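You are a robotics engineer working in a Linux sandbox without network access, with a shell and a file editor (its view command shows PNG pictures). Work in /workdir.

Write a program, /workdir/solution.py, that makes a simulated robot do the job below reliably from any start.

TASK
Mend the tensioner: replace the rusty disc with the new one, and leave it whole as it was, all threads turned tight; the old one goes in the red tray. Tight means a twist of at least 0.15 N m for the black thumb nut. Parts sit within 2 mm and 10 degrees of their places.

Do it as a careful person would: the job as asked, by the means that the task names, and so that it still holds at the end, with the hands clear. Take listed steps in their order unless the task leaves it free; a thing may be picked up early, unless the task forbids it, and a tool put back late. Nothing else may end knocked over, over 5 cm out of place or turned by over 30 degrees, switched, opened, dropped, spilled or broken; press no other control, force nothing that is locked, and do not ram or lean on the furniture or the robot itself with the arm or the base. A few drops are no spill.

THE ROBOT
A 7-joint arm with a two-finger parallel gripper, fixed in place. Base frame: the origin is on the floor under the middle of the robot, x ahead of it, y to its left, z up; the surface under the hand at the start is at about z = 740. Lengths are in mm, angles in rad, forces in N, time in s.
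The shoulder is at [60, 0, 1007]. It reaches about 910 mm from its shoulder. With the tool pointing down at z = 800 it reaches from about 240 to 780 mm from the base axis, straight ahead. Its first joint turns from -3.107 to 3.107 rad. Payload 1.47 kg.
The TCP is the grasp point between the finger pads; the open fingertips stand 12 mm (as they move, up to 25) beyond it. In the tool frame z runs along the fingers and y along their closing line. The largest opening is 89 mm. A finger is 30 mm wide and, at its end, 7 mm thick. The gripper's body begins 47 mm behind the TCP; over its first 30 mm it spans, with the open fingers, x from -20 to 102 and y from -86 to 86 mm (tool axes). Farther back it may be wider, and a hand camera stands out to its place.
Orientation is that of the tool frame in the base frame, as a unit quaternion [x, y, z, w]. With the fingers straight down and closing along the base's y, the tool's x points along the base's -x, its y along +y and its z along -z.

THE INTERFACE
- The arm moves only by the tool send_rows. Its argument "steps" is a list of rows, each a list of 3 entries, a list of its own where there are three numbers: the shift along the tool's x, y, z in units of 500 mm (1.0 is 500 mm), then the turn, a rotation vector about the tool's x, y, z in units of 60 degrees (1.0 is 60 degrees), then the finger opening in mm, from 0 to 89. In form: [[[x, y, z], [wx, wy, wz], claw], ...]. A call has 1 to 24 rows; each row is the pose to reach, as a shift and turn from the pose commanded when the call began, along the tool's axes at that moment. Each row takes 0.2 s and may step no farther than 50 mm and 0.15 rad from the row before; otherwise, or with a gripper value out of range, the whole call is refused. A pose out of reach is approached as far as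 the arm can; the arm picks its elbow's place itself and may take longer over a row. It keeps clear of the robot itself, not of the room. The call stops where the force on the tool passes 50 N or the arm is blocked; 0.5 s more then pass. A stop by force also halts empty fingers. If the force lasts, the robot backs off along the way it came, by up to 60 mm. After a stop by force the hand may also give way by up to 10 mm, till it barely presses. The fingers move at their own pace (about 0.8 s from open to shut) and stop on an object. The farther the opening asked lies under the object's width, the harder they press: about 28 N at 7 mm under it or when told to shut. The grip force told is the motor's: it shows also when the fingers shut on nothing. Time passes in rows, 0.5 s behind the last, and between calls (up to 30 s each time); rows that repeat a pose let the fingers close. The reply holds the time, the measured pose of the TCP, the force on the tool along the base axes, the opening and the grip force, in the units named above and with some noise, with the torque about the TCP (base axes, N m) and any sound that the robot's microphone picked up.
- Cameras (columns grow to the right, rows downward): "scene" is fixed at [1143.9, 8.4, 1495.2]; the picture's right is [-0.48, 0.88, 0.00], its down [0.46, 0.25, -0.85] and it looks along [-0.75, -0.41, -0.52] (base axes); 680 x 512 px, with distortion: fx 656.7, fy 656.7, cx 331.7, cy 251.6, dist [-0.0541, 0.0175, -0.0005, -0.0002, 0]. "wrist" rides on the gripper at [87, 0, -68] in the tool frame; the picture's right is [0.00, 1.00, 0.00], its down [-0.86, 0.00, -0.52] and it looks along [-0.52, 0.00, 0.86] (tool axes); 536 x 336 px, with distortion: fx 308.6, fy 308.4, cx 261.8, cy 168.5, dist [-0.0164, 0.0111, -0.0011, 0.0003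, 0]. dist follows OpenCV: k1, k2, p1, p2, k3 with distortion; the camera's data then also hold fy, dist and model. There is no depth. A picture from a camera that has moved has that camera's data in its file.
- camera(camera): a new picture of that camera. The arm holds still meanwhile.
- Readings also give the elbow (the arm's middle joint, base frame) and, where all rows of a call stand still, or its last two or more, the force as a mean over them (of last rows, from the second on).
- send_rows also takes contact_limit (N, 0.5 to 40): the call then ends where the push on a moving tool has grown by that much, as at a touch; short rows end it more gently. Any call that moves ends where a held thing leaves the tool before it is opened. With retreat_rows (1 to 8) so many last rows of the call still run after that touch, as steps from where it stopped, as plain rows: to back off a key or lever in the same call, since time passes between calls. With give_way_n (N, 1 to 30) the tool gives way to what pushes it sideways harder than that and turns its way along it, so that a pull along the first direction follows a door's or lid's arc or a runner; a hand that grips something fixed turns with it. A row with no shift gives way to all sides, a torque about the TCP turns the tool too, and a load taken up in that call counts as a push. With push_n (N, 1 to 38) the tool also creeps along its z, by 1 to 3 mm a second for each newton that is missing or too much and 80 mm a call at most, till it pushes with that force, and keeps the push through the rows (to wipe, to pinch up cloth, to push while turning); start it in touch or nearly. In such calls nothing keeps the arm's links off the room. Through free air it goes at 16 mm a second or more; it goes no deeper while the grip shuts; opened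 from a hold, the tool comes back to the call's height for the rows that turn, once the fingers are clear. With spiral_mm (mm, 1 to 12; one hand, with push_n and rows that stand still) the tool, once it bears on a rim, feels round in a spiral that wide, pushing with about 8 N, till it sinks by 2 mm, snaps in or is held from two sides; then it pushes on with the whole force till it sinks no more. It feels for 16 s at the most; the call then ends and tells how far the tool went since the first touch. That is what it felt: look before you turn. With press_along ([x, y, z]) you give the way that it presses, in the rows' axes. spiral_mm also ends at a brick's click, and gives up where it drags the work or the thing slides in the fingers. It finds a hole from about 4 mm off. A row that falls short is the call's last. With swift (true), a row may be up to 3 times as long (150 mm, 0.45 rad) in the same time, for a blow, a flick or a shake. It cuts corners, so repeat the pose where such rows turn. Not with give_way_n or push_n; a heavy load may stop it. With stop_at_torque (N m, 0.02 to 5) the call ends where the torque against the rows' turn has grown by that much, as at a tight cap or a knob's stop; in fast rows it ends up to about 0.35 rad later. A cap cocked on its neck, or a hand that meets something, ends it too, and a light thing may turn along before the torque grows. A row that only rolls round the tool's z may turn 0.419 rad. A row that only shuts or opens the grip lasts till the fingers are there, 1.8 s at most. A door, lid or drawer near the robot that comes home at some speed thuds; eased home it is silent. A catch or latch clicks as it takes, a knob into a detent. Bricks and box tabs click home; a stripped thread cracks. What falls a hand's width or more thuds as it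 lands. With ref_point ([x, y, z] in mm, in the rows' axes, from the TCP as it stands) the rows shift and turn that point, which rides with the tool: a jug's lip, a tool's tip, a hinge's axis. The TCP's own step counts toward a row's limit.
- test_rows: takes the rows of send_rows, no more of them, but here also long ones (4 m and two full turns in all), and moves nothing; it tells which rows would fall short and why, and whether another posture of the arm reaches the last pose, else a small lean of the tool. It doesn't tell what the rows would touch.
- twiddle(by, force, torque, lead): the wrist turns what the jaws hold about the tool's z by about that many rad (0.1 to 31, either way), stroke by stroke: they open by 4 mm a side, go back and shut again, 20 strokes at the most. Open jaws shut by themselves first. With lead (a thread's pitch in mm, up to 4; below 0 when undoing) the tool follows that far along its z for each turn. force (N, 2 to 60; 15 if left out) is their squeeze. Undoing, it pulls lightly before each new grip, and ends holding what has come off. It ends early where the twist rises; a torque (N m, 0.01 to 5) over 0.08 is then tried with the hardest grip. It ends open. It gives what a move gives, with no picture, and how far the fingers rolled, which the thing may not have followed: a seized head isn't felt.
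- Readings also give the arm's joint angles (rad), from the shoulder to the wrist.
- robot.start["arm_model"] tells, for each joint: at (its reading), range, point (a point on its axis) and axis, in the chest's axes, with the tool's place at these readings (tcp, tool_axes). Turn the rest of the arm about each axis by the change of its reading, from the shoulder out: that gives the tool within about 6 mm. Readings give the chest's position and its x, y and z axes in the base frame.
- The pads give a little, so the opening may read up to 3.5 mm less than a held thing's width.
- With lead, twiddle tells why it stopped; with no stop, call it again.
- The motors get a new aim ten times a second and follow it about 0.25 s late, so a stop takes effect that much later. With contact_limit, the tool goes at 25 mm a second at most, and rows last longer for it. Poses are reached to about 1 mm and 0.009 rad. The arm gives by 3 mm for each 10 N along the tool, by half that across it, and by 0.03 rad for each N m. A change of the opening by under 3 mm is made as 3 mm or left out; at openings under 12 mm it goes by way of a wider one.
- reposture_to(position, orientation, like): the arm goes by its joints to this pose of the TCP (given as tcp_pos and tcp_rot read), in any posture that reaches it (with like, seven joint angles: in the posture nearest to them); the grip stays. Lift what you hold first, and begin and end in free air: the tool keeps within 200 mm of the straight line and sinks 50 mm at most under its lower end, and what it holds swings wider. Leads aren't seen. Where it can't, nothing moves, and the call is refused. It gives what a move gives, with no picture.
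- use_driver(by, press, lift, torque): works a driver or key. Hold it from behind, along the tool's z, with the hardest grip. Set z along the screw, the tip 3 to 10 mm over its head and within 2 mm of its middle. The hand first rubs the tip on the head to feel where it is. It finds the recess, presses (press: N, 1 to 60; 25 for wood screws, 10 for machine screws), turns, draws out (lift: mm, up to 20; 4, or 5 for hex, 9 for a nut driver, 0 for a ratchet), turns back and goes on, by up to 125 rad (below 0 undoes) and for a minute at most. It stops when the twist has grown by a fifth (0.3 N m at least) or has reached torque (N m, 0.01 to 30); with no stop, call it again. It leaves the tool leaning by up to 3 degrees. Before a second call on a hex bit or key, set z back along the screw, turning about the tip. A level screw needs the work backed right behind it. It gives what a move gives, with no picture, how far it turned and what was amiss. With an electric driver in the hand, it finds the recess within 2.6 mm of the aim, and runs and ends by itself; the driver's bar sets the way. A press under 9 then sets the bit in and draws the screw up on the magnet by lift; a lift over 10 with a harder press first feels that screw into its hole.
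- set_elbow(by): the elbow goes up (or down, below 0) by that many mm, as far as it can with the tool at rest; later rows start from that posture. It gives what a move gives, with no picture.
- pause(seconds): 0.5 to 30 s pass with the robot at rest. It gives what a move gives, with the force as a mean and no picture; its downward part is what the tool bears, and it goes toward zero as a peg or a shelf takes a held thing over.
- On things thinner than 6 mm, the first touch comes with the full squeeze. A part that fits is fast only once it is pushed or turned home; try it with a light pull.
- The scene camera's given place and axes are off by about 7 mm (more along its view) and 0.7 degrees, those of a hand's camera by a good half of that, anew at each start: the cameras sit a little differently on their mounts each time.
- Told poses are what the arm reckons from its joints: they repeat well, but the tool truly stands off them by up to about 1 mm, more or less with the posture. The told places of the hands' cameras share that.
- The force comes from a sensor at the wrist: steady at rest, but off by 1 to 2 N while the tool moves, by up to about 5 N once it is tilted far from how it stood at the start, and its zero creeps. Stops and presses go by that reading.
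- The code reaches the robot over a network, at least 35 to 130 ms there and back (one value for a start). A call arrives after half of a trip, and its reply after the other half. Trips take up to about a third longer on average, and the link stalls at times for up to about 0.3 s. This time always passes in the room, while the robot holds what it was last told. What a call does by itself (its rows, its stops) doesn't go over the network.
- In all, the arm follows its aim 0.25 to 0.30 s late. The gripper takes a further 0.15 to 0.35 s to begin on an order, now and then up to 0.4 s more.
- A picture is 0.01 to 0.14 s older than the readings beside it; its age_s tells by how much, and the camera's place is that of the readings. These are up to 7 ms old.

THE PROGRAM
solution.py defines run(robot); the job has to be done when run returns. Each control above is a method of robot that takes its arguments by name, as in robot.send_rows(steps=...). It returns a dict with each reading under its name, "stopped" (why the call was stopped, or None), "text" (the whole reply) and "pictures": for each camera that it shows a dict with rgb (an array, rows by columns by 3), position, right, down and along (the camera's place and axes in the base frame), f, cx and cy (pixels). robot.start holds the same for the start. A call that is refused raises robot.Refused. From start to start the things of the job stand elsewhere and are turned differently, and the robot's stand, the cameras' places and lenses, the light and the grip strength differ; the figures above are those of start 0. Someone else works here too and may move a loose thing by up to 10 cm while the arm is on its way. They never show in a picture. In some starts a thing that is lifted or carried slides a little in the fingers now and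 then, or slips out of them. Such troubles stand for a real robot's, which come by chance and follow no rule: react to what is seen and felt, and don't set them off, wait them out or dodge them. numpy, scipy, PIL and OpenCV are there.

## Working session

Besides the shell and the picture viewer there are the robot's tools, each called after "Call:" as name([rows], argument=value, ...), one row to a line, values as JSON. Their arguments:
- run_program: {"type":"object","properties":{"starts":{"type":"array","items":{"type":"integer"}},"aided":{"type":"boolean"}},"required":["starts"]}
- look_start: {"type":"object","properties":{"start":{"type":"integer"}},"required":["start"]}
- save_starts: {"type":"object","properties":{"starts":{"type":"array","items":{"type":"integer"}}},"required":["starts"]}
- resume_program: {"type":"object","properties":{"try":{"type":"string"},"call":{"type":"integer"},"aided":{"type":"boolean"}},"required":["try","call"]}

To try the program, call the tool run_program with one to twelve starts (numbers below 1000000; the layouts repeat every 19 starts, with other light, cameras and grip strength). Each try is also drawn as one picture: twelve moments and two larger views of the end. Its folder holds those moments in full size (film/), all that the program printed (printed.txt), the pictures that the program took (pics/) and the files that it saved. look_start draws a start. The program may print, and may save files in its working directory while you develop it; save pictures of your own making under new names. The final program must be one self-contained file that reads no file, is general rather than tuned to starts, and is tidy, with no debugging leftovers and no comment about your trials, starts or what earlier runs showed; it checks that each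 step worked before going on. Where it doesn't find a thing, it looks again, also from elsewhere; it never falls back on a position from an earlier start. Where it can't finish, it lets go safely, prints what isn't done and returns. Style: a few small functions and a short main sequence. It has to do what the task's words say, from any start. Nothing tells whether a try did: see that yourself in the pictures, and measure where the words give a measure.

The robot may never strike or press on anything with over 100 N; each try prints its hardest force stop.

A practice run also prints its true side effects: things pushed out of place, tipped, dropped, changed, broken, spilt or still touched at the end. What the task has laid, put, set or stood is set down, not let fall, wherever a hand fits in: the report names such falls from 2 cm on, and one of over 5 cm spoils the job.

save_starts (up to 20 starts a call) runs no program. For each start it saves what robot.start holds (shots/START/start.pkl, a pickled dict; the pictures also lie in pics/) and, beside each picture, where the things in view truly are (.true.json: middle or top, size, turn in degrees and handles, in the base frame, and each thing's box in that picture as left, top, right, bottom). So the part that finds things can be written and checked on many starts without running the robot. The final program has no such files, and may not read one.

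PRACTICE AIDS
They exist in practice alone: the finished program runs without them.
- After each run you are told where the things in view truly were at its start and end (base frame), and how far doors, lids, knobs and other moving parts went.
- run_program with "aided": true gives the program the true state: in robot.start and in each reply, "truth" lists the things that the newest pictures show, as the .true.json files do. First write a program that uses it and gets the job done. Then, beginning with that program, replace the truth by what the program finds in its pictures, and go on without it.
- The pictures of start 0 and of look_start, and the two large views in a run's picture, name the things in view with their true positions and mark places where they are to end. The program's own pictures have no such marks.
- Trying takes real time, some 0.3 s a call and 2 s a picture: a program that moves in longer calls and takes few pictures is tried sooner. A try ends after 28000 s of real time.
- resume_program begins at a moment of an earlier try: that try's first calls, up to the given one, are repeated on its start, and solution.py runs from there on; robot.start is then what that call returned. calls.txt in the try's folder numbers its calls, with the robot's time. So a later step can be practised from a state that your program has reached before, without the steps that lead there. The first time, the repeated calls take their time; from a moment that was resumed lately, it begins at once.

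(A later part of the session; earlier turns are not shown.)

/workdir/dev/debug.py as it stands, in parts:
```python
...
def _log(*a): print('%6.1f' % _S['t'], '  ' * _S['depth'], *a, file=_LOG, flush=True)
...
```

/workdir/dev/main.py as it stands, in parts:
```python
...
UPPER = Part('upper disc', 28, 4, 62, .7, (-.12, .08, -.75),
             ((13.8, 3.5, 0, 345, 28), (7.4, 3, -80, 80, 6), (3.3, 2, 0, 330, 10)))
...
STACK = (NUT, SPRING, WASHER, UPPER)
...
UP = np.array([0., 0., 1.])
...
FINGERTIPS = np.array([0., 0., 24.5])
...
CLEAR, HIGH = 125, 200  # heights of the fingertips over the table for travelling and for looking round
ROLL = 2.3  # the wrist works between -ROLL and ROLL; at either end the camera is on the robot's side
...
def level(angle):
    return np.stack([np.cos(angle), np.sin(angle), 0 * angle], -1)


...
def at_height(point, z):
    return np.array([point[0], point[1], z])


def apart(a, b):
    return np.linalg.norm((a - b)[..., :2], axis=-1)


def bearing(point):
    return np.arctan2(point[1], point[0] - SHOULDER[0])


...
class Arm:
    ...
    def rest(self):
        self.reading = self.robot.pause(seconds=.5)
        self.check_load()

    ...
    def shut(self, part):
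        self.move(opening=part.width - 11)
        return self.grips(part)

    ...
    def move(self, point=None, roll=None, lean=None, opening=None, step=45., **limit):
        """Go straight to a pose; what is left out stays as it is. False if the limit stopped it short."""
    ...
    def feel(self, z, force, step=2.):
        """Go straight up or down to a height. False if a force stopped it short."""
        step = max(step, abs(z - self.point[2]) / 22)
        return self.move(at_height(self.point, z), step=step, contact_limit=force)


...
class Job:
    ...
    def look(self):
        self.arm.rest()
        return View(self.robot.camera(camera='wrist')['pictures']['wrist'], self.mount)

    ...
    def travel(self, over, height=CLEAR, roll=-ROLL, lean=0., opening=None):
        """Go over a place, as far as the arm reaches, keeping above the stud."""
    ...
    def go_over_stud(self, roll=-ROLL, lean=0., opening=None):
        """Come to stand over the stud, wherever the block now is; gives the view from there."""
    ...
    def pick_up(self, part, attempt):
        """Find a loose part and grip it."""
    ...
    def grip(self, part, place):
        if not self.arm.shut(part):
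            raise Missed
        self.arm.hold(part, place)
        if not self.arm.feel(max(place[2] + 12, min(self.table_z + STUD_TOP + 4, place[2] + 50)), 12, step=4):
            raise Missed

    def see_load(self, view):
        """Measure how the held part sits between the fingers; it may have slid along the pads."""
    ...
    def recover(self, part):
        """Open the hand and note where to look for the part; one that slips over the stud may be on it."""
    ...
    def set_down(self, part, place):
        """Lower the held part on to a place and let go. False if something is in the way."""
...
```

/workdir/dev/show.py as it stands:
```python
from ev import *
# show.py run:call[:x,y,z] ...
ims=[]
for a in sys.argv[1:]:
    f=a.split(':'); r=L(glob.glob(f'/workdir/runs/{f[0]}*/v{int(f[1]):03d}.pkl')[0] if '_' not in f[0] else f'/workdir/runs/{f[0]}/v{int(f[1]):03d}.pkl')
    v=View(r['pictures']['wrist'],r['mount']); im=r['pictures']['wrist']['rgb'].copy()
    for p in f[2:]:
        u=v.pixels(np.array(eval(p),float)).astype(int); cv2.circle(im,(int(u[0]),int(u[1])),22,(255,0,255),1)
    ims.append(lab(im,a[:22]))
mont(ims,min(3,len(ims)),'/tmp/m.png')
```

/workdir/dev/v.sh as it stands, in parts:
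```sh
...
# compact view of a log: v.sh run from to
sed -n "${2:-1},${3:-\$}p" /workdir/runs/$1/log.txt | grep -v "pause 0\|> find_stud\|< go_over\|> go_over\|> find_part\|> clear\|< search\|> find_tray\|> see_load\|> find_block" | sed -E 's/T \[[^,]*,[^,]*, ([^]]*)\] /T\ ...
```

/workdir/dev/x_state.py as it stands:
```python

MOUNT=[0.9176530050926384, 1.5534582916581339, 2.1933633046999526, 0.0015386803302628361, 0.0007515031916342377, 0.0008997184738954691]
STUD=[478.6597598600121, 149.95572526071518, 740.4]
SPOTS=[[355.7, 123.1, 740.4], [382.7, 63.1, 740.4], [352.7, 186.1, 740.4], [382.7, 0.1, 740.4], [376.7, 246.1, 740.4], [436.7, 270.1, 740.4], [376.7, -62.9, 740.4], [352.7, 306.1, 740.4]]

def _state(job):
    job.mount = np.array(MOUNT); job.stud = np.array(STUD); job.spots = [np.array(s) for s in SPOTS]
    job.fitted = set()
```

Call:
resume_program(try="018_start56", call=154, aided=true)

```text
start 56: the program ran to its end; ended at 301 s after 49 calls; force stops 0; side effects: none; picture: runs/019_start56/film.png
truly, at the start (base frame, mm): green service block middle [478.0, 151.0, 791.0], turned -81.0 degrees; disc middle [568.0, 330.0, 760.0], turned 90.0 degrees; disc middle [478.0, 151.0, 804.0], turned -81.0 degrees; brass pressure washer middle [478.0, 151.0, 810.0], turned -81.0 degrees; cone spring middle [478.0, 151.0, 822.0], turned -81.0 degrees; black thumb nut middle [478.0, 151.0, 837.0], turned -81.0 degrees; rusty disc middle [478.0, 151.0, 800.0], turned -81.0 degrees; red tray top [532.0, -36.0, 744.0], turned -74.0 degrees; peg board middle [598.0, 391.0, 752.0], turned -90.0 degrees; red tray middle [532.0, -36.0, 751.0], turned -74.0 degrees; tensioner leaflet middle [838.0, 184.0, 873.0], turned -103.0 degrees
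truly, at the end (base frame, mm): green service block middle [478.0, 151.0, 791.0], turned -81.0 degrees; disc middle [382.0, 1.0, 742.0], turned -100.0 degrees; brass pressure washer middle [352.0, 186.0, 744.0], turned -68.0 degrees; cone spring middle [382.0, 64.0, 748.0], turned -89.0 degrees; black thumb nut middle [374.0, -62.0, 753.0], turned -11.0 degrees; rusty disc middle [538.0, -36.0, 746.0], turned -104.0 degrees; red tray top [533.0, -36.0, 744.0], turned -74.0 degrees; red tray middle [533.0, -36.0, 751.0], turned -74.0 degrees; yellow t-shirt middle [672.0, -294.0, 748.0], its own corners (two of the hem, then the upper outer ends) [[738.0, -173.0, 742.0], [731.0, -175.0, 756.0], [809.0, -275.0, 749.0], [818.0, -285.0, 750.0]], the middle of its top edge [576.0, -197.0, 763.0], 32% lying open
```

```bash
cd /workdir; n=$(grep -n "< set_down" runs/019_start56/log.txt | cut -d: -f1); sed -n "$n,\$p" runs/019_start56/log.txt | sed -E 's/ +/ /g; s/stopped in row ([0-9]+): the force.*/STOP\1/' | cut -c1-170; python dev/show.py $(ls runs/019_start56/v*.pkl | tail -6 | sed -E 's/.*v0*([0-9]+).pkl/019_start56:\1/')
```

```text
 261.1 < set_down True cpu 0.0
 262.9 #21 send_ 6 p [377.8 -63.2 889.9] F [ 0. -0.2 0.4] T [0.03, 0.01, 0.02] w 36.9 j [-0. -1.6] 
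 264.2 #22 send_ 3 p [380.1 -45.2 824.2] F [ 0.2 -0.4 0.5] T [0.06, 0.03, 0.01] w 36.4 j [-0. -1.5] 
 266.8 #23 send_ 10 p [374.5 -77.4 823.1] F [-0.5 -0.7 -0.4] T [0.06, 0.02, -0.04] w 36.4 j [-0.5 -2.9] 
 270.0 #24 send_ 13 contact=3 p [374.5 -76.9 770.9] F [-0.2 0. 0.5] T [-0.06, 0.05, -0.03] w 36.4 j [-0.5 -3. ] 
 271.0 #25 pause 0 p [374.6 -76.9 771.3] F [-0.3 -0.3 0.5] T [-0.05, 0.04, -0.04] w 36.4 j [-0.5 -3. ] 
 271.0 #26 camera ('black', [377.0, -62.0, 747.0], 0, 152)
 273.2 #27 send_ 9 contact=3 p [374.8 -76.6 763. ] F [-0.1 -0.7 1. ] T [0.0, 0.08, 0.02] w 36.9 j [-0.4 -3. ] STOP8
 273.2 corner at [377.3 -60. 739.9]
 274.0 #28 send_ 1 p [374.8 -76.6 764.2] F [-0.3 -0.2 0.5] T [-0.06, 0.05, -0.03] w 36.4 j [-0.4 -3. ] 
 275.2 #29 send_ 1 p [374.7 -76.6 764.2] F [-0.2 -0.4 0.4] T [0.0, 0.05, 0.0] w 26.0 j [-0.4 -3. ] 
 276.3 #30 pause 0 p [374.7 -76.6 764.2] F [-0.2 -0.3 0.4] T [-0.03, 0.05, -0.01] w 26.0 j [-0.4 -3. ] 
 276.3 #31 camera
 277.9 #32 send_ 4 p [374.8 -76.5 823.9] F [-0.3 -0.4 -0.3] T [0.05, 0.04, -0.02] w 26.0 j [-0.5 -2.9] 
 280.4 #33 send_ 10 p [381.2 -45.1 825.1] F [ 0.3 -0.7 0.5] T [0.09, 0.05, 0.01] w 26.0 j [-0. -1.5] 
 285.6 #34 send_ 23 p [378.9 -75.4 824.8] F [0. 0.1 0.4] T [-0.02, 0.0, 0.02] w 26.0 j [0.2 1.2] 
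 286.6 #35 send_ 2 p [375.2 -75. 824.9] F [ 0.3 -0.2 0.5] T [0.03, 0.05, 0.02] w 26.0 j [0.3 1.4] 
 288.3 #36 send_ 5 p [373.6 -86.1 811.3] F [-0.2 -0.4 0.3] T [0.0, 0.01, 0.0] w 26.0 j [-0.1 0.6] 
 290.5 #37 send_ 8 contact=3 p [373.4 -86.5 779.8] F [ 0. -0.2 0.5] T [-0.03, 0.03, 0.02] w 26.0 j [-0.1 0.5] 
 291.6 #38 pause 0 p [373.3 -86.5 779.9] F [-0.1 -0.2 0.5] T [-0.01, 0.03, 0.01] w 26.0 j [-0.1 0.5] 
 291.6 #39 camera ('black', [377.0, -66.0, 770.0], 104, -6)
 294.1 #40 send_ 19 contact=3 p [373.1 -86.5 769.4] F [-0.2 -0.7 1. ] T [-0.03, 0.01, 0.0] w 26.0 j [-0.1 0.5] STOP9
 294.1 corner at [377.3 -60. 758.4]
 295.1 #41 pause 0 p [373.1 -86.4 769.4] F [-0. -0.6 0.8] T [-0.02, 0.03, 0.02] w 26.0 j [-0.1 0.5] 
 295.1 #42 camera ('black', [376.0, -66.0, 759.0], 104, -6)
 296.4 #43 send_ 1 p [373.1 -85.8 769.4] F [-0.1 -0.3 0.5] T [-0.01, -0.02, -0.02] w 36.4 j [-0.1 0.5] 
 297.4 #44 pause 0 p [373.1 -85.8 769.4] F [-0.1 -0.3 0.4] T [0.01, 0.01, 0.0] w 36.4 j [-0.1 0.5] 
 297.4 #45 camera ('black', [374.0, -62.0, 753.0], 90, -11)
 298.7 #46 send_ 3 p [373.2 -86. 811.1] F [ 0.2 -0.1 0.5] T [-0.03, 0.05, 0.02] w 36.4 j [-0.1 0.6] 
 300.3 #47 send_ 5 p [375.2 -75. 824.9] F [0.2 0.1 0.3] T [-0.01, 0.04, 0.01] w 36.4 j [0.2 1.4] 
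 301.3 #48 pause 0 p [375.3 -75.1 824.9] F [ 0.1 -0.1 0.5] T [-0.01, 0.02, 0.01] w 36.4 j [0.2 1.4] 
 301.3 #49 camera
```

View /workdir/runs/019_start56/film.png

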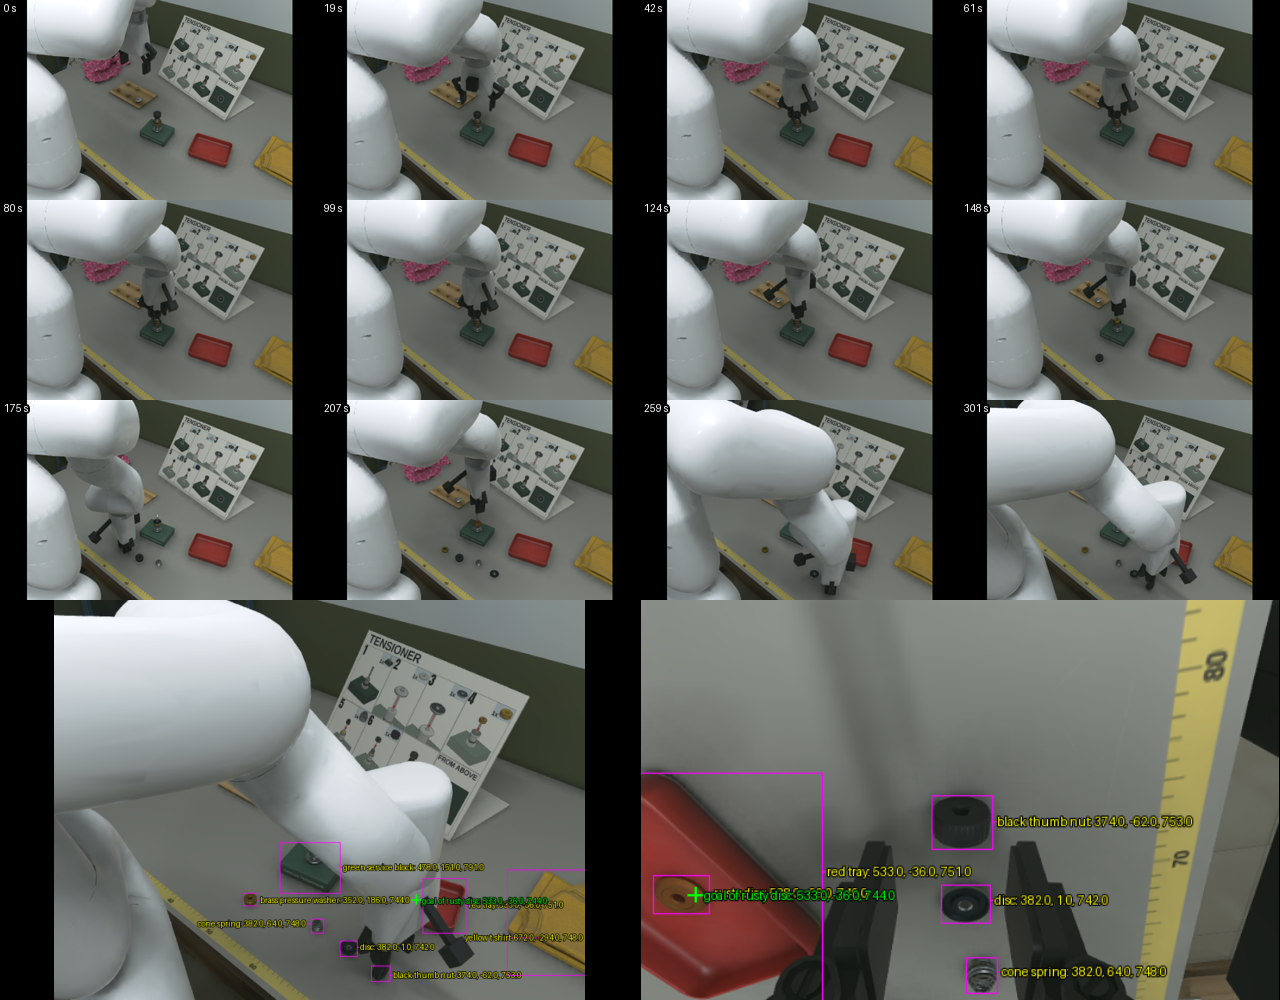

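View /tmp/m.png

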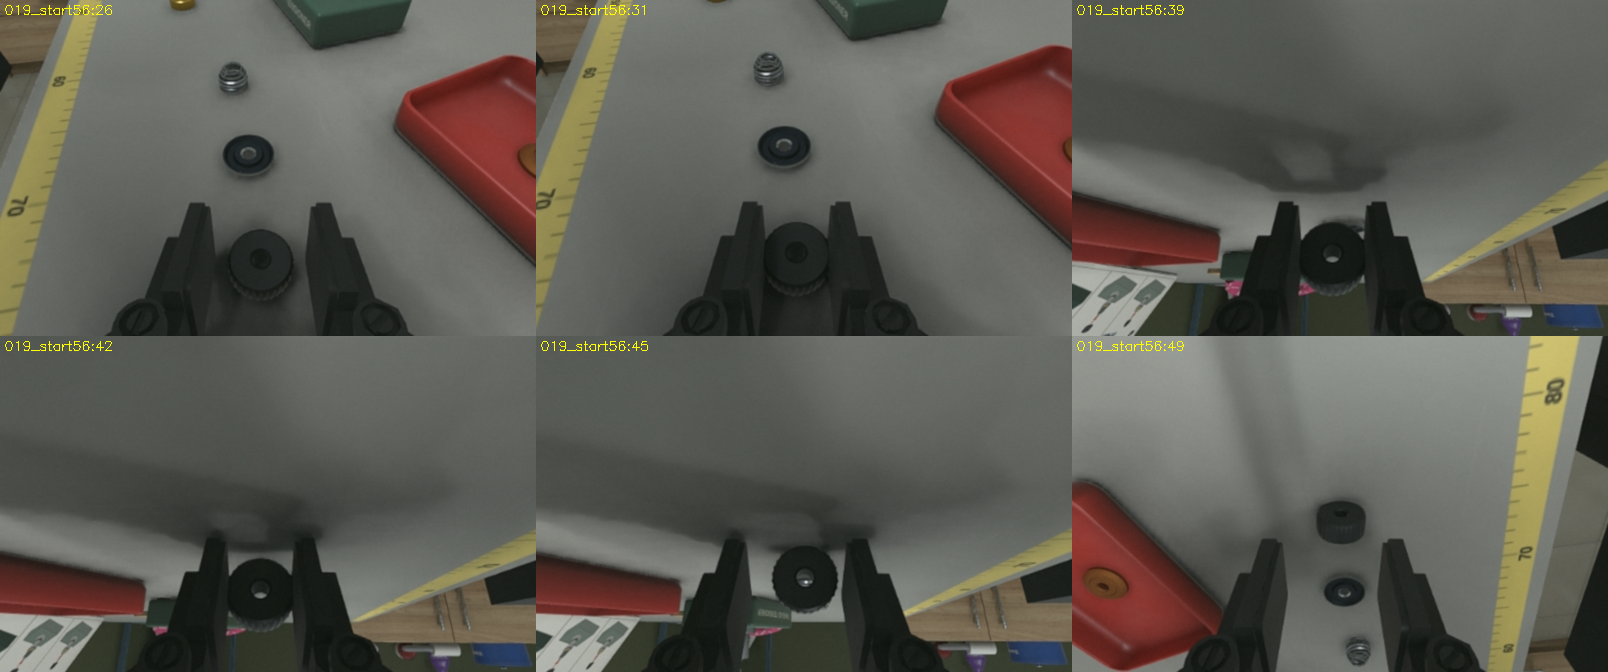

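```bash
cd /workdir/dev; python - <<'E'
import pickle,glob
d=pickle.load(open(glob.glob('/workdir/shots/*/start.pkl')[0],'rb'))
print(d['arm_model']['range'])
E
cat > x_tip.py <<'E'

BACK, FORTH = np.radians(68), np.radians(38)
def tip(job, part, place, roll):
    arm = job.arm
    job.travel(place, CLEAR, roll, 0, part.width + 11)
    arm.offset = FINGERTIPS - [15, 0, 0]
    corner = place + 3 * level(bearing(place) - roll)
    arm.move(corner + 60 * UP, step=25)
    arm.move(lean=BACK)
    arm.feel(place[2] + 8, 3, step=4)
    arm.feel(place[2] - 5, 3, step=1.5)
    _log('corner at', arm.point)
    arm.move(arm.point + .7 * UP)
    arm.shut(part)
    arm.move(corner + 60 * UP, step=15)
    arm.move(lean=0.)
    arm.move(roll=-roll)
    arm.move(lean=-FORTH)
    arm.feel(place[2] + 28, 3, step=4)
    arm.feel(place[2], 3, step=1.5)
    _log('corner at', arm.point)
    job.look()
    arm.move(opening=part.width + 11)
    job.look()
    arm.move(corner + 60 * UP, step=15)
    arm.move(lean=0.)
    arm.offset = FINGERTIPS
def true_place(job, near):
    job.arm.rest(); r = job.robot.camera(camera='wrist')
    ts = [t for t in r['truth'] if 'centre' in t and 'size' in t and t['size'][0] < 40]
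    t = min(ts, key=lambda t: apart(np.array(t['centre']), near)); _log('TRUE', t['name'], t['centre'], t['tilt'])
    return at_height(t['centre'], job.table_z)
def shots(job, spot):
    for roll, h, d in ((1.6, 150, 0), (.5, 200, 60), (-.8, 45, 0), (-ROLL, 45, 0), (-ROLL, 150, 0)):
        job.travel(spot + [d, 0, 0], max(h, CLEAR), roll, opening=89 if h > 100 else 39)
        if h < CLEAR: job.arm.move(spot + h * UP, step=25)
        job.look()
    return true_place(job, spot)
def _run(robot):
    job = Job(robot); _state(job); arm = job.arm
    for part, spot in zip(STACK, job.spots): job.places[part] = spot
    spot = job.spots[6]
    for part, home in zip(STACK, job.spots):
        job.pick_up(part, 0); job.set_down(part, spot)
        place = job.places[part]
        for _ in range(1 if part is UPPER else 2):
            tip(job, part, place, -np.pi / 2)
            place = shots(job, place)
        job.travel(place, CLEAR, 0., 0, part.width + 11); arm.move(place + 20 * UP, step=25); arm.feel(place[2] - 3, 3); arm.move(arm.point + .7 * UP)
        try:
            job.grip(part, place); job.see_load(job.go_over_stud()); job.set_down(part, home)
        except Missed: job.recover(part)
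E
cat main.py debug.py x_state.py x_tip.py > ../solution.py
```

```text
[[-3.05433, 3.05433], [-2.02458, 2.05949], [-3.05433, 3.05433], [-0.05236, 3.15905], [-3.05433, 3.05433], [-1.65806, 3.10669], [-3.05433, 3.05433]]
```

Call:
resume_program(try="018_start56", call=154, aided=true)

```text
start 56: the program crashed; ended at 626 s after 268 calls; force stops 0; side effects: none; picture: runs/020_start56/film.png
truly, at the start (base frame, mm): green service block middle [478.0, 151.0, 791.0], turned -81.0 degrees; disc middle [568.0, 330.0, 760.0], turned 90.0 degrees; disc middle [478.0, 151.0, 804.0], turned -81.0 degrees; brass pressure washer middle [478.0, 151.0, 810.0], turned -81.0 degrees; cone spring middle [478.0, 151.0, 822.0], turned -81.0 degrees; black thumb nut middle [478.0, 151.0, 837.0], turned -81.0 degrees; rusty disc middle [478.0, 151.0, 800.0], turned -81.0 degrees; red tray top [532.0, -36.0, 744.0], turned -74.0 degrees; peg board middle [598.0, 391.0, 752.0], turned -90.0 degrees; red tray middle [532.0, -36.0, 751.0], turned -74.0 degrees; tensioner leaflet middle [838.0, 184.0, 873.0], turned -103.0 degrees
truly, at the end (base frame, mm): green service block middle [478.0, 151.0, 791.0], turned -81.0 degrees; disc middle [568.0, 330.0, 760.0], turned 90.0 degrees; disc middle [382.0, 2.0, 742.0], turned -97.0 degrees; brass pressure washer middle [372.0, -34.0, 744.0], turned 101.0 degrees; cone spring middle [370.0, -65.0, 749.0], turned 54.0 degrees; black thumb nut middle [354.0, 121.0, 747.0], turned -25.0 degrees; rusty disc middle [538.0, -36.0, 746.0], turned -104.0 degrees; red tray top [533.0, -36.0, 744.0], turned -74.0 degrees; red tray middle [533.0, -36.0, 751.0], turned -74.0 degrees; peg board middle [598.0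, 391.0, 752.0], turned -90.0 degrees
Traceback (most recent call last):
  File "solution.py", line 835, in run
    try: _run(_Proxy(robot))
         ~~~~^^^^^^^^^^^^^^^
  File "solution.py", line 892, in _run
    tip(job, part, place, -np.pi / 2)
    ~~~^^^^^^^^^^^^^^^^^^^^^^^^^^^^^^
  File "solution.py", line 859, in tip
    arm.shut(part)
    ~~~~~~~~^^^^^^
  File "solution.py", line 372, in shut
    self.move(opening=part.width - 11)
    ~~~~~~~~~^^^^^^^^^^^^^^^^^^^^^^^^^
  File "solution.py", line 391, in move
    return all(self.follow(poses[first:first + 23], limit) for first in range(0, count, 23))
  File "solution.py", line 391, in <genexpr>
    return all(self.follow(poses[first:first + 23], limit) for first in range(0, count, 23))
               ~~~~~~~~~~~^^^^^^^^^^^^^^^^^^^^^^^^^^^^^^^^
  File "solution.py", line 409, in follow
    self.check_load()
    ~~~~~~~~~~~~~~~^^
  File "solution.py", line 369, in check_load
    raise Missed(f'the {self.load.name} has slipped')
<run_path>.Missed: the brass washer has slipped
```

```bash
cd /workdir; ls dev runs | head -80; wc -l dev/main.py; sed -n 1,330p dev/main.py
```

```text
dev:
a1.py
base.py
cal0.py
cal009.pkl
camutil.py
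debug.py
e1.py
e2.py
e3.py
e4.py
e5.py
e6.py
ev.py
main.py
main_v15.py
mk.sh
mkhand.py
mkstate.py
mont.py
p1_see.py
parts0.py
ringmap.py
show.py
slips.sh
t_bad.py
t_conf.py
t_crop.py
t_find.py
t_hand.py
t_hand2.py
t_hand3.py
t_rest.py
t_spr2.py
t_spr3.py
t_spr4.py
t_spr5.py
t_spr6.py
t_spring.py
t_survey.py
t_zoom.py
v.sh
vis0.py
x_flip.py
x_state.py
x_tight.py
x_tip.py

runs:
002_start5
003_start5
004_start5
005_start5
006_start5
007_start0
007_start10
007_start12
007_start13
007_start14
007_start15
007_start18
007_start2
007_start3
007_start4
007_start7
007_start9
008_start3
008_start9
009_start0
009_start1
009_start10
009_start11
009_start16
009_start17
009_start2
009_start3
009_start6
009_start7
009_start8
009_start9
771 dev/main.py
"""Mend the thread tensioner: take it apart, swap the rusty disc for the new one and build it up again.

Lengths are in mm and angles in rad. The place of a part is the middle of its underside.
A rim is an arc round an upright axis: radius, height, first and last angle (degrees from the side that
faces the camera) and a number of samples, negative where there should be no edge.
A tint is log red/green, log blue/green and log brightness, each relative to the table.
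"""
from contextlib import suppress
from functools import partial
from itertools import chain
from typing import NamedTuple

import cv2
import numpy as np
from scipy.optimize import least_squares
from scipy.spatial.transform import Rotation


class Part(NamedTuple):
    name: str
    width: float
    height: float
    seat: float  # height of its place on the stud over the table
    grip: float  # height of the fingertips over that place when it is taken off
    tint: tuple
    rims: tuple
    rough: float = 0.  # the least roughness of its face in a picture


DOME = ((14, 1, 0, 345, 28), (4.2, 4, 0, 330, 12))
NUT = Part('thumb nut', 26, 14, 96, 2, (-.05, .01, -.6),
           ((12.6, 14, 90, 270, 20), (12.5, 2, -70, 70, 14), (4.2, 14, 0, 330, 10)))
SPRING = Part('cone spring', 19, 16, 74, 1.5, (-.04, .01, -.4),
              ((4.7, 15.3, 0, 340, 18), (9.4, .3, -90, 90, 10), (6.5, 14.2, 90, 270, 8), (9, 15.2, 90, 270, -8)),
              rough=.07)
WASHER = Part('brass washer', 22, 8, 66, 1.5, (.15, -.65, .1),
              ((10.6, 8, 0, 345, 24), (10.9, .5, -70, 70, 10), (4.2, 8, 0, 330, 10)))
UPPER = Part('upper disc', 28, 4, 62, .7, (-.12, .08, -.75),
             ((13.8, 3.5, 0, 345, 28), (7.4, 3, -80, 80, 6), (3.3, 2, 0, 330, 10)))
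RUSTY = Part('rusty disc', 28, 4, 58, -3, (.38, -.42, -.55), DOME)
NEW = Part('new disc', 28, 4, 58, -3, (-.01, .04, .3), DOME)
STACK = (NUT, SPRING, WASHER, UPPER)

STUD_TOP, NUT_TOP = 102, 104
FLANGE = ((15.9, 32.4, -100, 100, 30),)
NUT_FACE = ((13, NUT_TOP, 90, 270, 24), (4.1, NUT_TOP, 0, 330, 12), (2.1, STUD_TOP, 0, 315, 8))
GREY, GREEN, RED, WOOD = (0, 0, -.1), (-.19, -.06, -.35), (.7, -.03, -.6), (.14, -.2, 0)
SUPPORTS = ((GREY, 0), (RED, 4), (WOOD, 8), (WOOD, 18), (GREEN, 30))  # table, tray, board, peg, block

UP = np.array([0., 0., 1.])
SHOULDER = np.array([60., 0., 1007.])
FINGERTIPS = np.array([0., 0., 24.5])
TABLE_Z = 740.
CLEAR, HIGH = 125, 200  # heights of the fingertips over the table for travelling and for looking round
ROLL = 2.3  # the wrist works between -ROLL and ROLL; at either end the camera is on the robot's side
MOST_LEAN = .5
LEAD = ROLL / np.pi  # how far the nut goes along its 1 mm thread in one stroke of the wrist
TIGHT = .17  # N m: the twist asked for, with a margin


class Unfinished(Exception):
    """A step could not be done."""


class Missed(Unfinished):
    """A part is not where it was meant to be and has to be fetched again."""


# Geometry

def level(angle):
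    return np.stack([np.cos(angle), np.sin(angle), 0 * angle], -1)


def square(half, step):
    ticks = np.arange(-half, half + step / 2, step)
    return np.stack(np.meshgrid(ticks, ticks, [0.]), -1)[:, :, 0]


def circle(radius, count):
    return radius * level(np.arange(count) * 2 * np.pi / count)


def at_height(point, z):
    return np.array([point[0], point[1], z])


def apart(a, b):
    return np.linalg.norm((a - b)[..., :2], axis=-1)


def bearing(point):
    return np.arctan2(point[1], point[0] - SHOULDER[0])


def tool_axes(point, roll, lean):
    """The tool pointing down over a point; at roll 0 its camera is outward and a lean points it outward."""
    return Rotation.from_euler('ZY', [bearing(point) + np.pi - roll, np.pi + lean]).as_matrix()


def reach(z, lean=0.):
    """How far out from the shoulder the fingertips get at this height."""
    wrist_up = z - SHOULDER[2] + 271 * np.cos(lean) - 76 * np.sin(lean)
    return np.sqrt(622 ** 2 - wrist_up ** 2) + 76 * np.cos(lean) + 271 * np.sin(lean)


def within_reach(point, lean=0.):
    return point - max(0, apart(point, SHOULDER) - reach(point[2], lean)) * level(bearing(point))


# Seeing

class View:
    """A picture with the pose of its camera."""

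    def __init__(self, picture, mount=np.zeros(6)):
        self.picture = picture
        tone = cv2.GaussianBlur(np.log(picture['rgb'].astype(np.float32) + 12), (0, 0), .7)
        self.slopes = [cv2.Sobel(tone, -1, dx, 1 - dx, scale=1 / 8) for dx in (1, 0)]
        tint = cv2.GaussianBlur(tone, (0, 0), .8) @ np.float32([[1, 0, 0], [-1, -1, 1], [0, 1, 0]])
        self.tint = tint - np.median(tint, (0, 1))
        self.remount(mount)

    def remount(self, mount):
        """Correct the told camera pose by a shift and a turn in the camera's own axes."""
        axes = np.array([self.picture[key] for key in ('right', 'down', 'along')])
        self.origin = self.picture['position'] + mount[:3] @ axes
        self.axes = Rotation.from_rotvec(mount[3:6]).as_matrix() @ axes
        return self

    def pixels(self, points):
        lens = self.picture
        k1, k2, p1, p2, k3 = lens['dist']
        seen = (points - self.origin) @ self.axes.T
        x, y = (np.clip(seen[..., k] / np.maximum(seen[..., 2], 1), -1.3, 1.3) for k in (0, 1))
        r = x * x + y * y
        swell = 1 + r * (k1 + r * (k2 + r * k3)) + 2 * p1 * y + 2 * p2 * x
        return np.stack([lens['cx'] + lens['f'] * (x * swell + p2 * r),
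                         lens['cy'] + lens['fy'] * (y * swell + p1 * r)], -1)

    def behind(self, point, z):
        """The point at height z on the same line of sight."""
        return self.origin + (point - self.origin) * (z - self.origin[2]) / (point[2] - self.origin[2])

    def read(self, image, points, outside=0.):
        """The image's values at a two-dimensional array of points."""
        return cv2.remap(image, self.pixels(points).astype(np.float32), None, cv2.INTER_LINEAR,
                         borderValue=(outside,) * 4)

    def tints(self, points):
        return self.read(self.tint, points, outside=3.)

    def roughness(self, points):
        return np.linalg.norm([self.read(slope, points, outside=.1) for slope in self.slopes], axis=(0, -1))

    def match(self, places, rims):
        """How well the picture's edges follow the rims, for each of the places."""
        radius, height, angle, sign = np.array([(r, h, a, np.sign(n)) for r, h, first, last, n in rims
                                                for a in np.radians(np.linspace(first, last, abs(n)))]).T
        to_camera = self.origin - places
        angle = angle + np.arctan2(to_camera[:, 1], to_camera[:, 0])[:, None]
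        points = places[:, None] + radius[:, None] * level(angle) + height[:, None] * UP
        run = self.pixels(points + .1 * level(angle + np.pi / 2)) - self.pixels(points)
        run /= np.linalg.norm(run, axis=-1, keepdims=True) + 1e-9
        du, dv = (self.read(slope, points) for slope in self.slopes)
        across = np.linalg.norm(du * run[..., 1:] - dv * run[..., :1], axis=-1)
        along = np.linalg.norm(du * run[..., :1] + dv * run[..., 1:], axis=-1)
        return np.log1p(np.maximum(across - along, 0) / .05) @ sign / np.sum(sign > 0)

    def fit(self, place, rims, span):
        """The best place for the rims within span of a guess, and how well they match there."""
        for half, step in ((span, .6), (.6, .2), (.2, .1)):
            places = place + square(half, step).reshape(-1, 3)
            scores = self.match(places, rims)
            place = places[scores.argmax()]
        return place, scores.max()


def unlike(tints, tint):
    """Distance between tints; up to 1 they count as the same."""
    slack = .06 + .25 * np.hypot(*tint[:2])
    return np.linalg.norm((tints - tint) / [slack, slack, .8], axis=-1)


def face_unlike(view, part, places):
    """How far the picture differs from the part's looks where its face would be, for a grid of places."""
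    face = [places + point for point in circle(.34 * part.width, 12) + min(part.height, 9) * UP]
    tint, rough = (np.median([read(points) for points in face], 0) for read in (view.tints, view.roughness))
    return unlike(tint, part.tint) + 30 * np.maximum(part.rough - rough, 0)


def is_table(view, points):
    tints = view.tints(points)
    return (unlike(tints, GREY) < 1) & (tints[..., 2] < .4) & (view.roughness(points) < .07)


def find_box(view, tint, size, guess, span):
    """The middle of a box of this tint and outline that stands on the table within span of a guess, or None."""
    grid = guess + square(span + size[1], 3)
    mask = np.uint8(unlike(view.tints(grid), tint) < 1)
    mask = cv2.morphologyEx(mask, cv2.MORPH_OPEN, np.ones((3, 3)))
    best, least = None, .6
    for outline in cv2.findContours(mask, cv2.RETR_EXTERNAL, cv2.CHAIN_APPROX_SIMPLE)[0]:
        middle, sides, _ = cv2.minAreaRect(outline)
        place = grid[0, 0] + 3 * np.array([*middle, 0])
        misfit = np.abs(np.log(3 * (np.sort(sides) + 1) / size)).max()
        misfit += max(0, .6 - is_table(view, place + circle(size[1], 40)[None]).mean())
        if misfit < least and apart(place, guess) < span:
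            best, least = place, misfit
    return best


def find_block(view, guess, span=150):
    """The middle of the block's underside; the guess lies on the table too."""
    place = find_box(view, GREEN, (85, 105), guess + 24 * UP, span)
    return None if place is None else place - 24 * UP


def find_tray(view, guess, span):
    """The middle of the tray's floor; the guess lies on the table."""
    place = find_box(view, RED, (103, 133), guess + 15 * UP, span)
    return None if place is None else place - 11 * UP


def find_stud(view, guess):
    """The foot of the stud's axis on the table, near a guess or wherever the block now is, or None."""
    place, score = view.fit(guess, FLANGE, 4)
    if score < 1.75 and (block := find_block(view, guess)) is not None:
        place, score = view.fit(block, FLANGE, 9)
    return place if score >= 1.75 else None


def judge(view, part, guess, stud):
    """Fit a part to the support whose tint lies round the guess; gives its place and a score."""
    middle = guess + part.height / 2 * UP
    around = middle + circle(part.width / 2 + 10, 32)[None]
    tint = np.median(view.tints(around)[0], 0)
    supports = [support for support, _ in SUPPORTS if support != GREEN or apart(guess, stud) < 90]
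    support = min(supports, key=lambda support: unlike(tint, support))
    fits = [view.fit(view.behind(middle, stud[2] + height + part.height / 2) - part.height / 2 * UP, part.rims, 2.4)
            for other, height in SUPPORTS if other == support]
    place, score = max(fits, key=lambda fit: fit[1] - .025 * abs(fit[0][2] - guess[2]))
    doubts = (face_unlike(view, part, place[None, None]).item() - .8, unlike(tint, support) - .8,
              3 * (tint[2] - .35), 10 * (np.median(view.roughness(around)) - .04))
    return place, score - np.maximum(doubts, 0).sum()


def find_part(view, part, guess, span, stud, others):
    """The place of a loose part within span of a guess and not in line with other things, or None."""
    grid = guess + square(span, np.clip(span / 40, .8, 1.8))
    possible = face_unlike(view, part, grid) < 1.3
    for other in [*others, *(stud + height * UP for height in range(30, STUD_TOP, 12))]:
        possible &= apart(grid, view.behind(other, guess[2] + part.height / 2)) > 20
    places, found = grid[possible], []
    if len(places):
        scores = np.concatenate([view.match(some, part.rims) for some in np.array_split(places, 20) if len(some)])
        while len(found) < 8 and scores.max() > .4:
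            best = places[scores.argmax()]
            found.append(judge(view, part, best, stud))
            scores[apart(places, best) < 12] = 0
    place, score = max(found, key=lambda fit: fit[1], default=(None, 0))
    return place if score > (.8 if part is SPRING else 1.) else None


def search(name, find, views):
    """The first place that find gives for one of the views, with that view."""
    for view in views:
        if (place := find(view)) is not None:
            return place, view
    raise Unfinished(f'the {name} was not found')


def calibrate(views, mount, stud, span):
    """Fit the camera's mounting error and the stud's axis to views of the whole tensioner."""
    marks = []
    for view in views:
        top, _ = view.remount(mount).fit(stud, NUT_FACE, span)
        foot, _ = view.fit(top, FLANGE, 5)
        marks += [(view, height, view.pixels(place + height * UP)) for place, height in ((top, NUT_TOP), (foot, 32))]
    spread = np.array([3.5, 3.5, 3.5, .006, .006, .006, 1, 1])

    def errors(x):
        axis = stud + [*x[6:], 0]
        misses = [view.remount(x * spread).pixels(axis + height * UP) - pixel for view, height, pixel in marks]
        return np.concatenate([2 * np.ravel(misses), x[:6]])

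    result = least_squares(errors, np.r_[mount, 0, 0] / spread, loss='soft_l1')
    if np.median(np.abs(result.fun)) > 2:
        raise Unfinished('the pictures of the tensioner do not agree')
    return (result.x * spread)[:6], stud + [*result.x[6:], 0]


def parking_spots(views, stud):
    """Places on the bare table for the parts, close to the block and on the robot's side of it."""
    grid = stud + square(300, 3)
    bare = np.any([is_table(view, grid) for view in views], 0)
    room = 3 * cv2.distanceTransform(np.uint8(bare), cv2.DIST_L2, 5)
    out = apart(grid, SHOULDER)
    cost = np.maximum(apart(grid, stud), 130) + .6 * out - 1.5 * np.minimum(room, 75)
    cost[(room < 42) | (apart(grid, stud) < 115) | (out < 320) | (out > reach(stud[2] + CLEAR))] = np.inf
    spots = []
    while np.isfinite(cost.min()) and len(spots) < 8:
        spots.append(grid.reshape(-1, 3)[cost.argmin()])
        cost[apart(grid, spots[-1]) < 62] = np.inf
    return spots


def clear_rolls(view, part, place, stud, lean):
    """Rolls of the wrist for gripping a loose part, first those with most room for the fingers and the hand."""
    across, along = np.meshgrid(np.linspace(-19, 19, 13), part.width / 2 + np.linspace(5, 22, 7))
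    fingers = np.concatenate([np.stack([across, side * along, 0 * along], -1) for side in (1, -1)])
    support = np.median(view.tints(place + circle(part.width / 2 + 12, 32)[None])[0], 0)

    def cost(roll):
        axes = tool_axes(place, roll, 0)
        points = place + fingers @ axes.T
        in_view = apart(points, view.behind(place + part.height * UP, place[2])) > part.width / 2 + 3
        taken = (unlike(view.tints(points), support) > 1) | (view.roughness(points) > .1)
        x, y, _ = (stud - place) @ axes
        over_stud = -55 < x < 135 and abs(y) < 115 and place[2] < stud[2] + 40
        return 20 * np.mean(taken & in_view) + 10 * over_stud + .1 * abs(roll + ROLL) + .3 * np.cos(roll)

    return sorted((0, -.4, .4) if lean else np.linspace(-ROLL, ROLL, 17), key=cost)


# Moving

class Arm:
    """Moves a working point: the middle between the fingertips, or the place of the part that they hold."""
```

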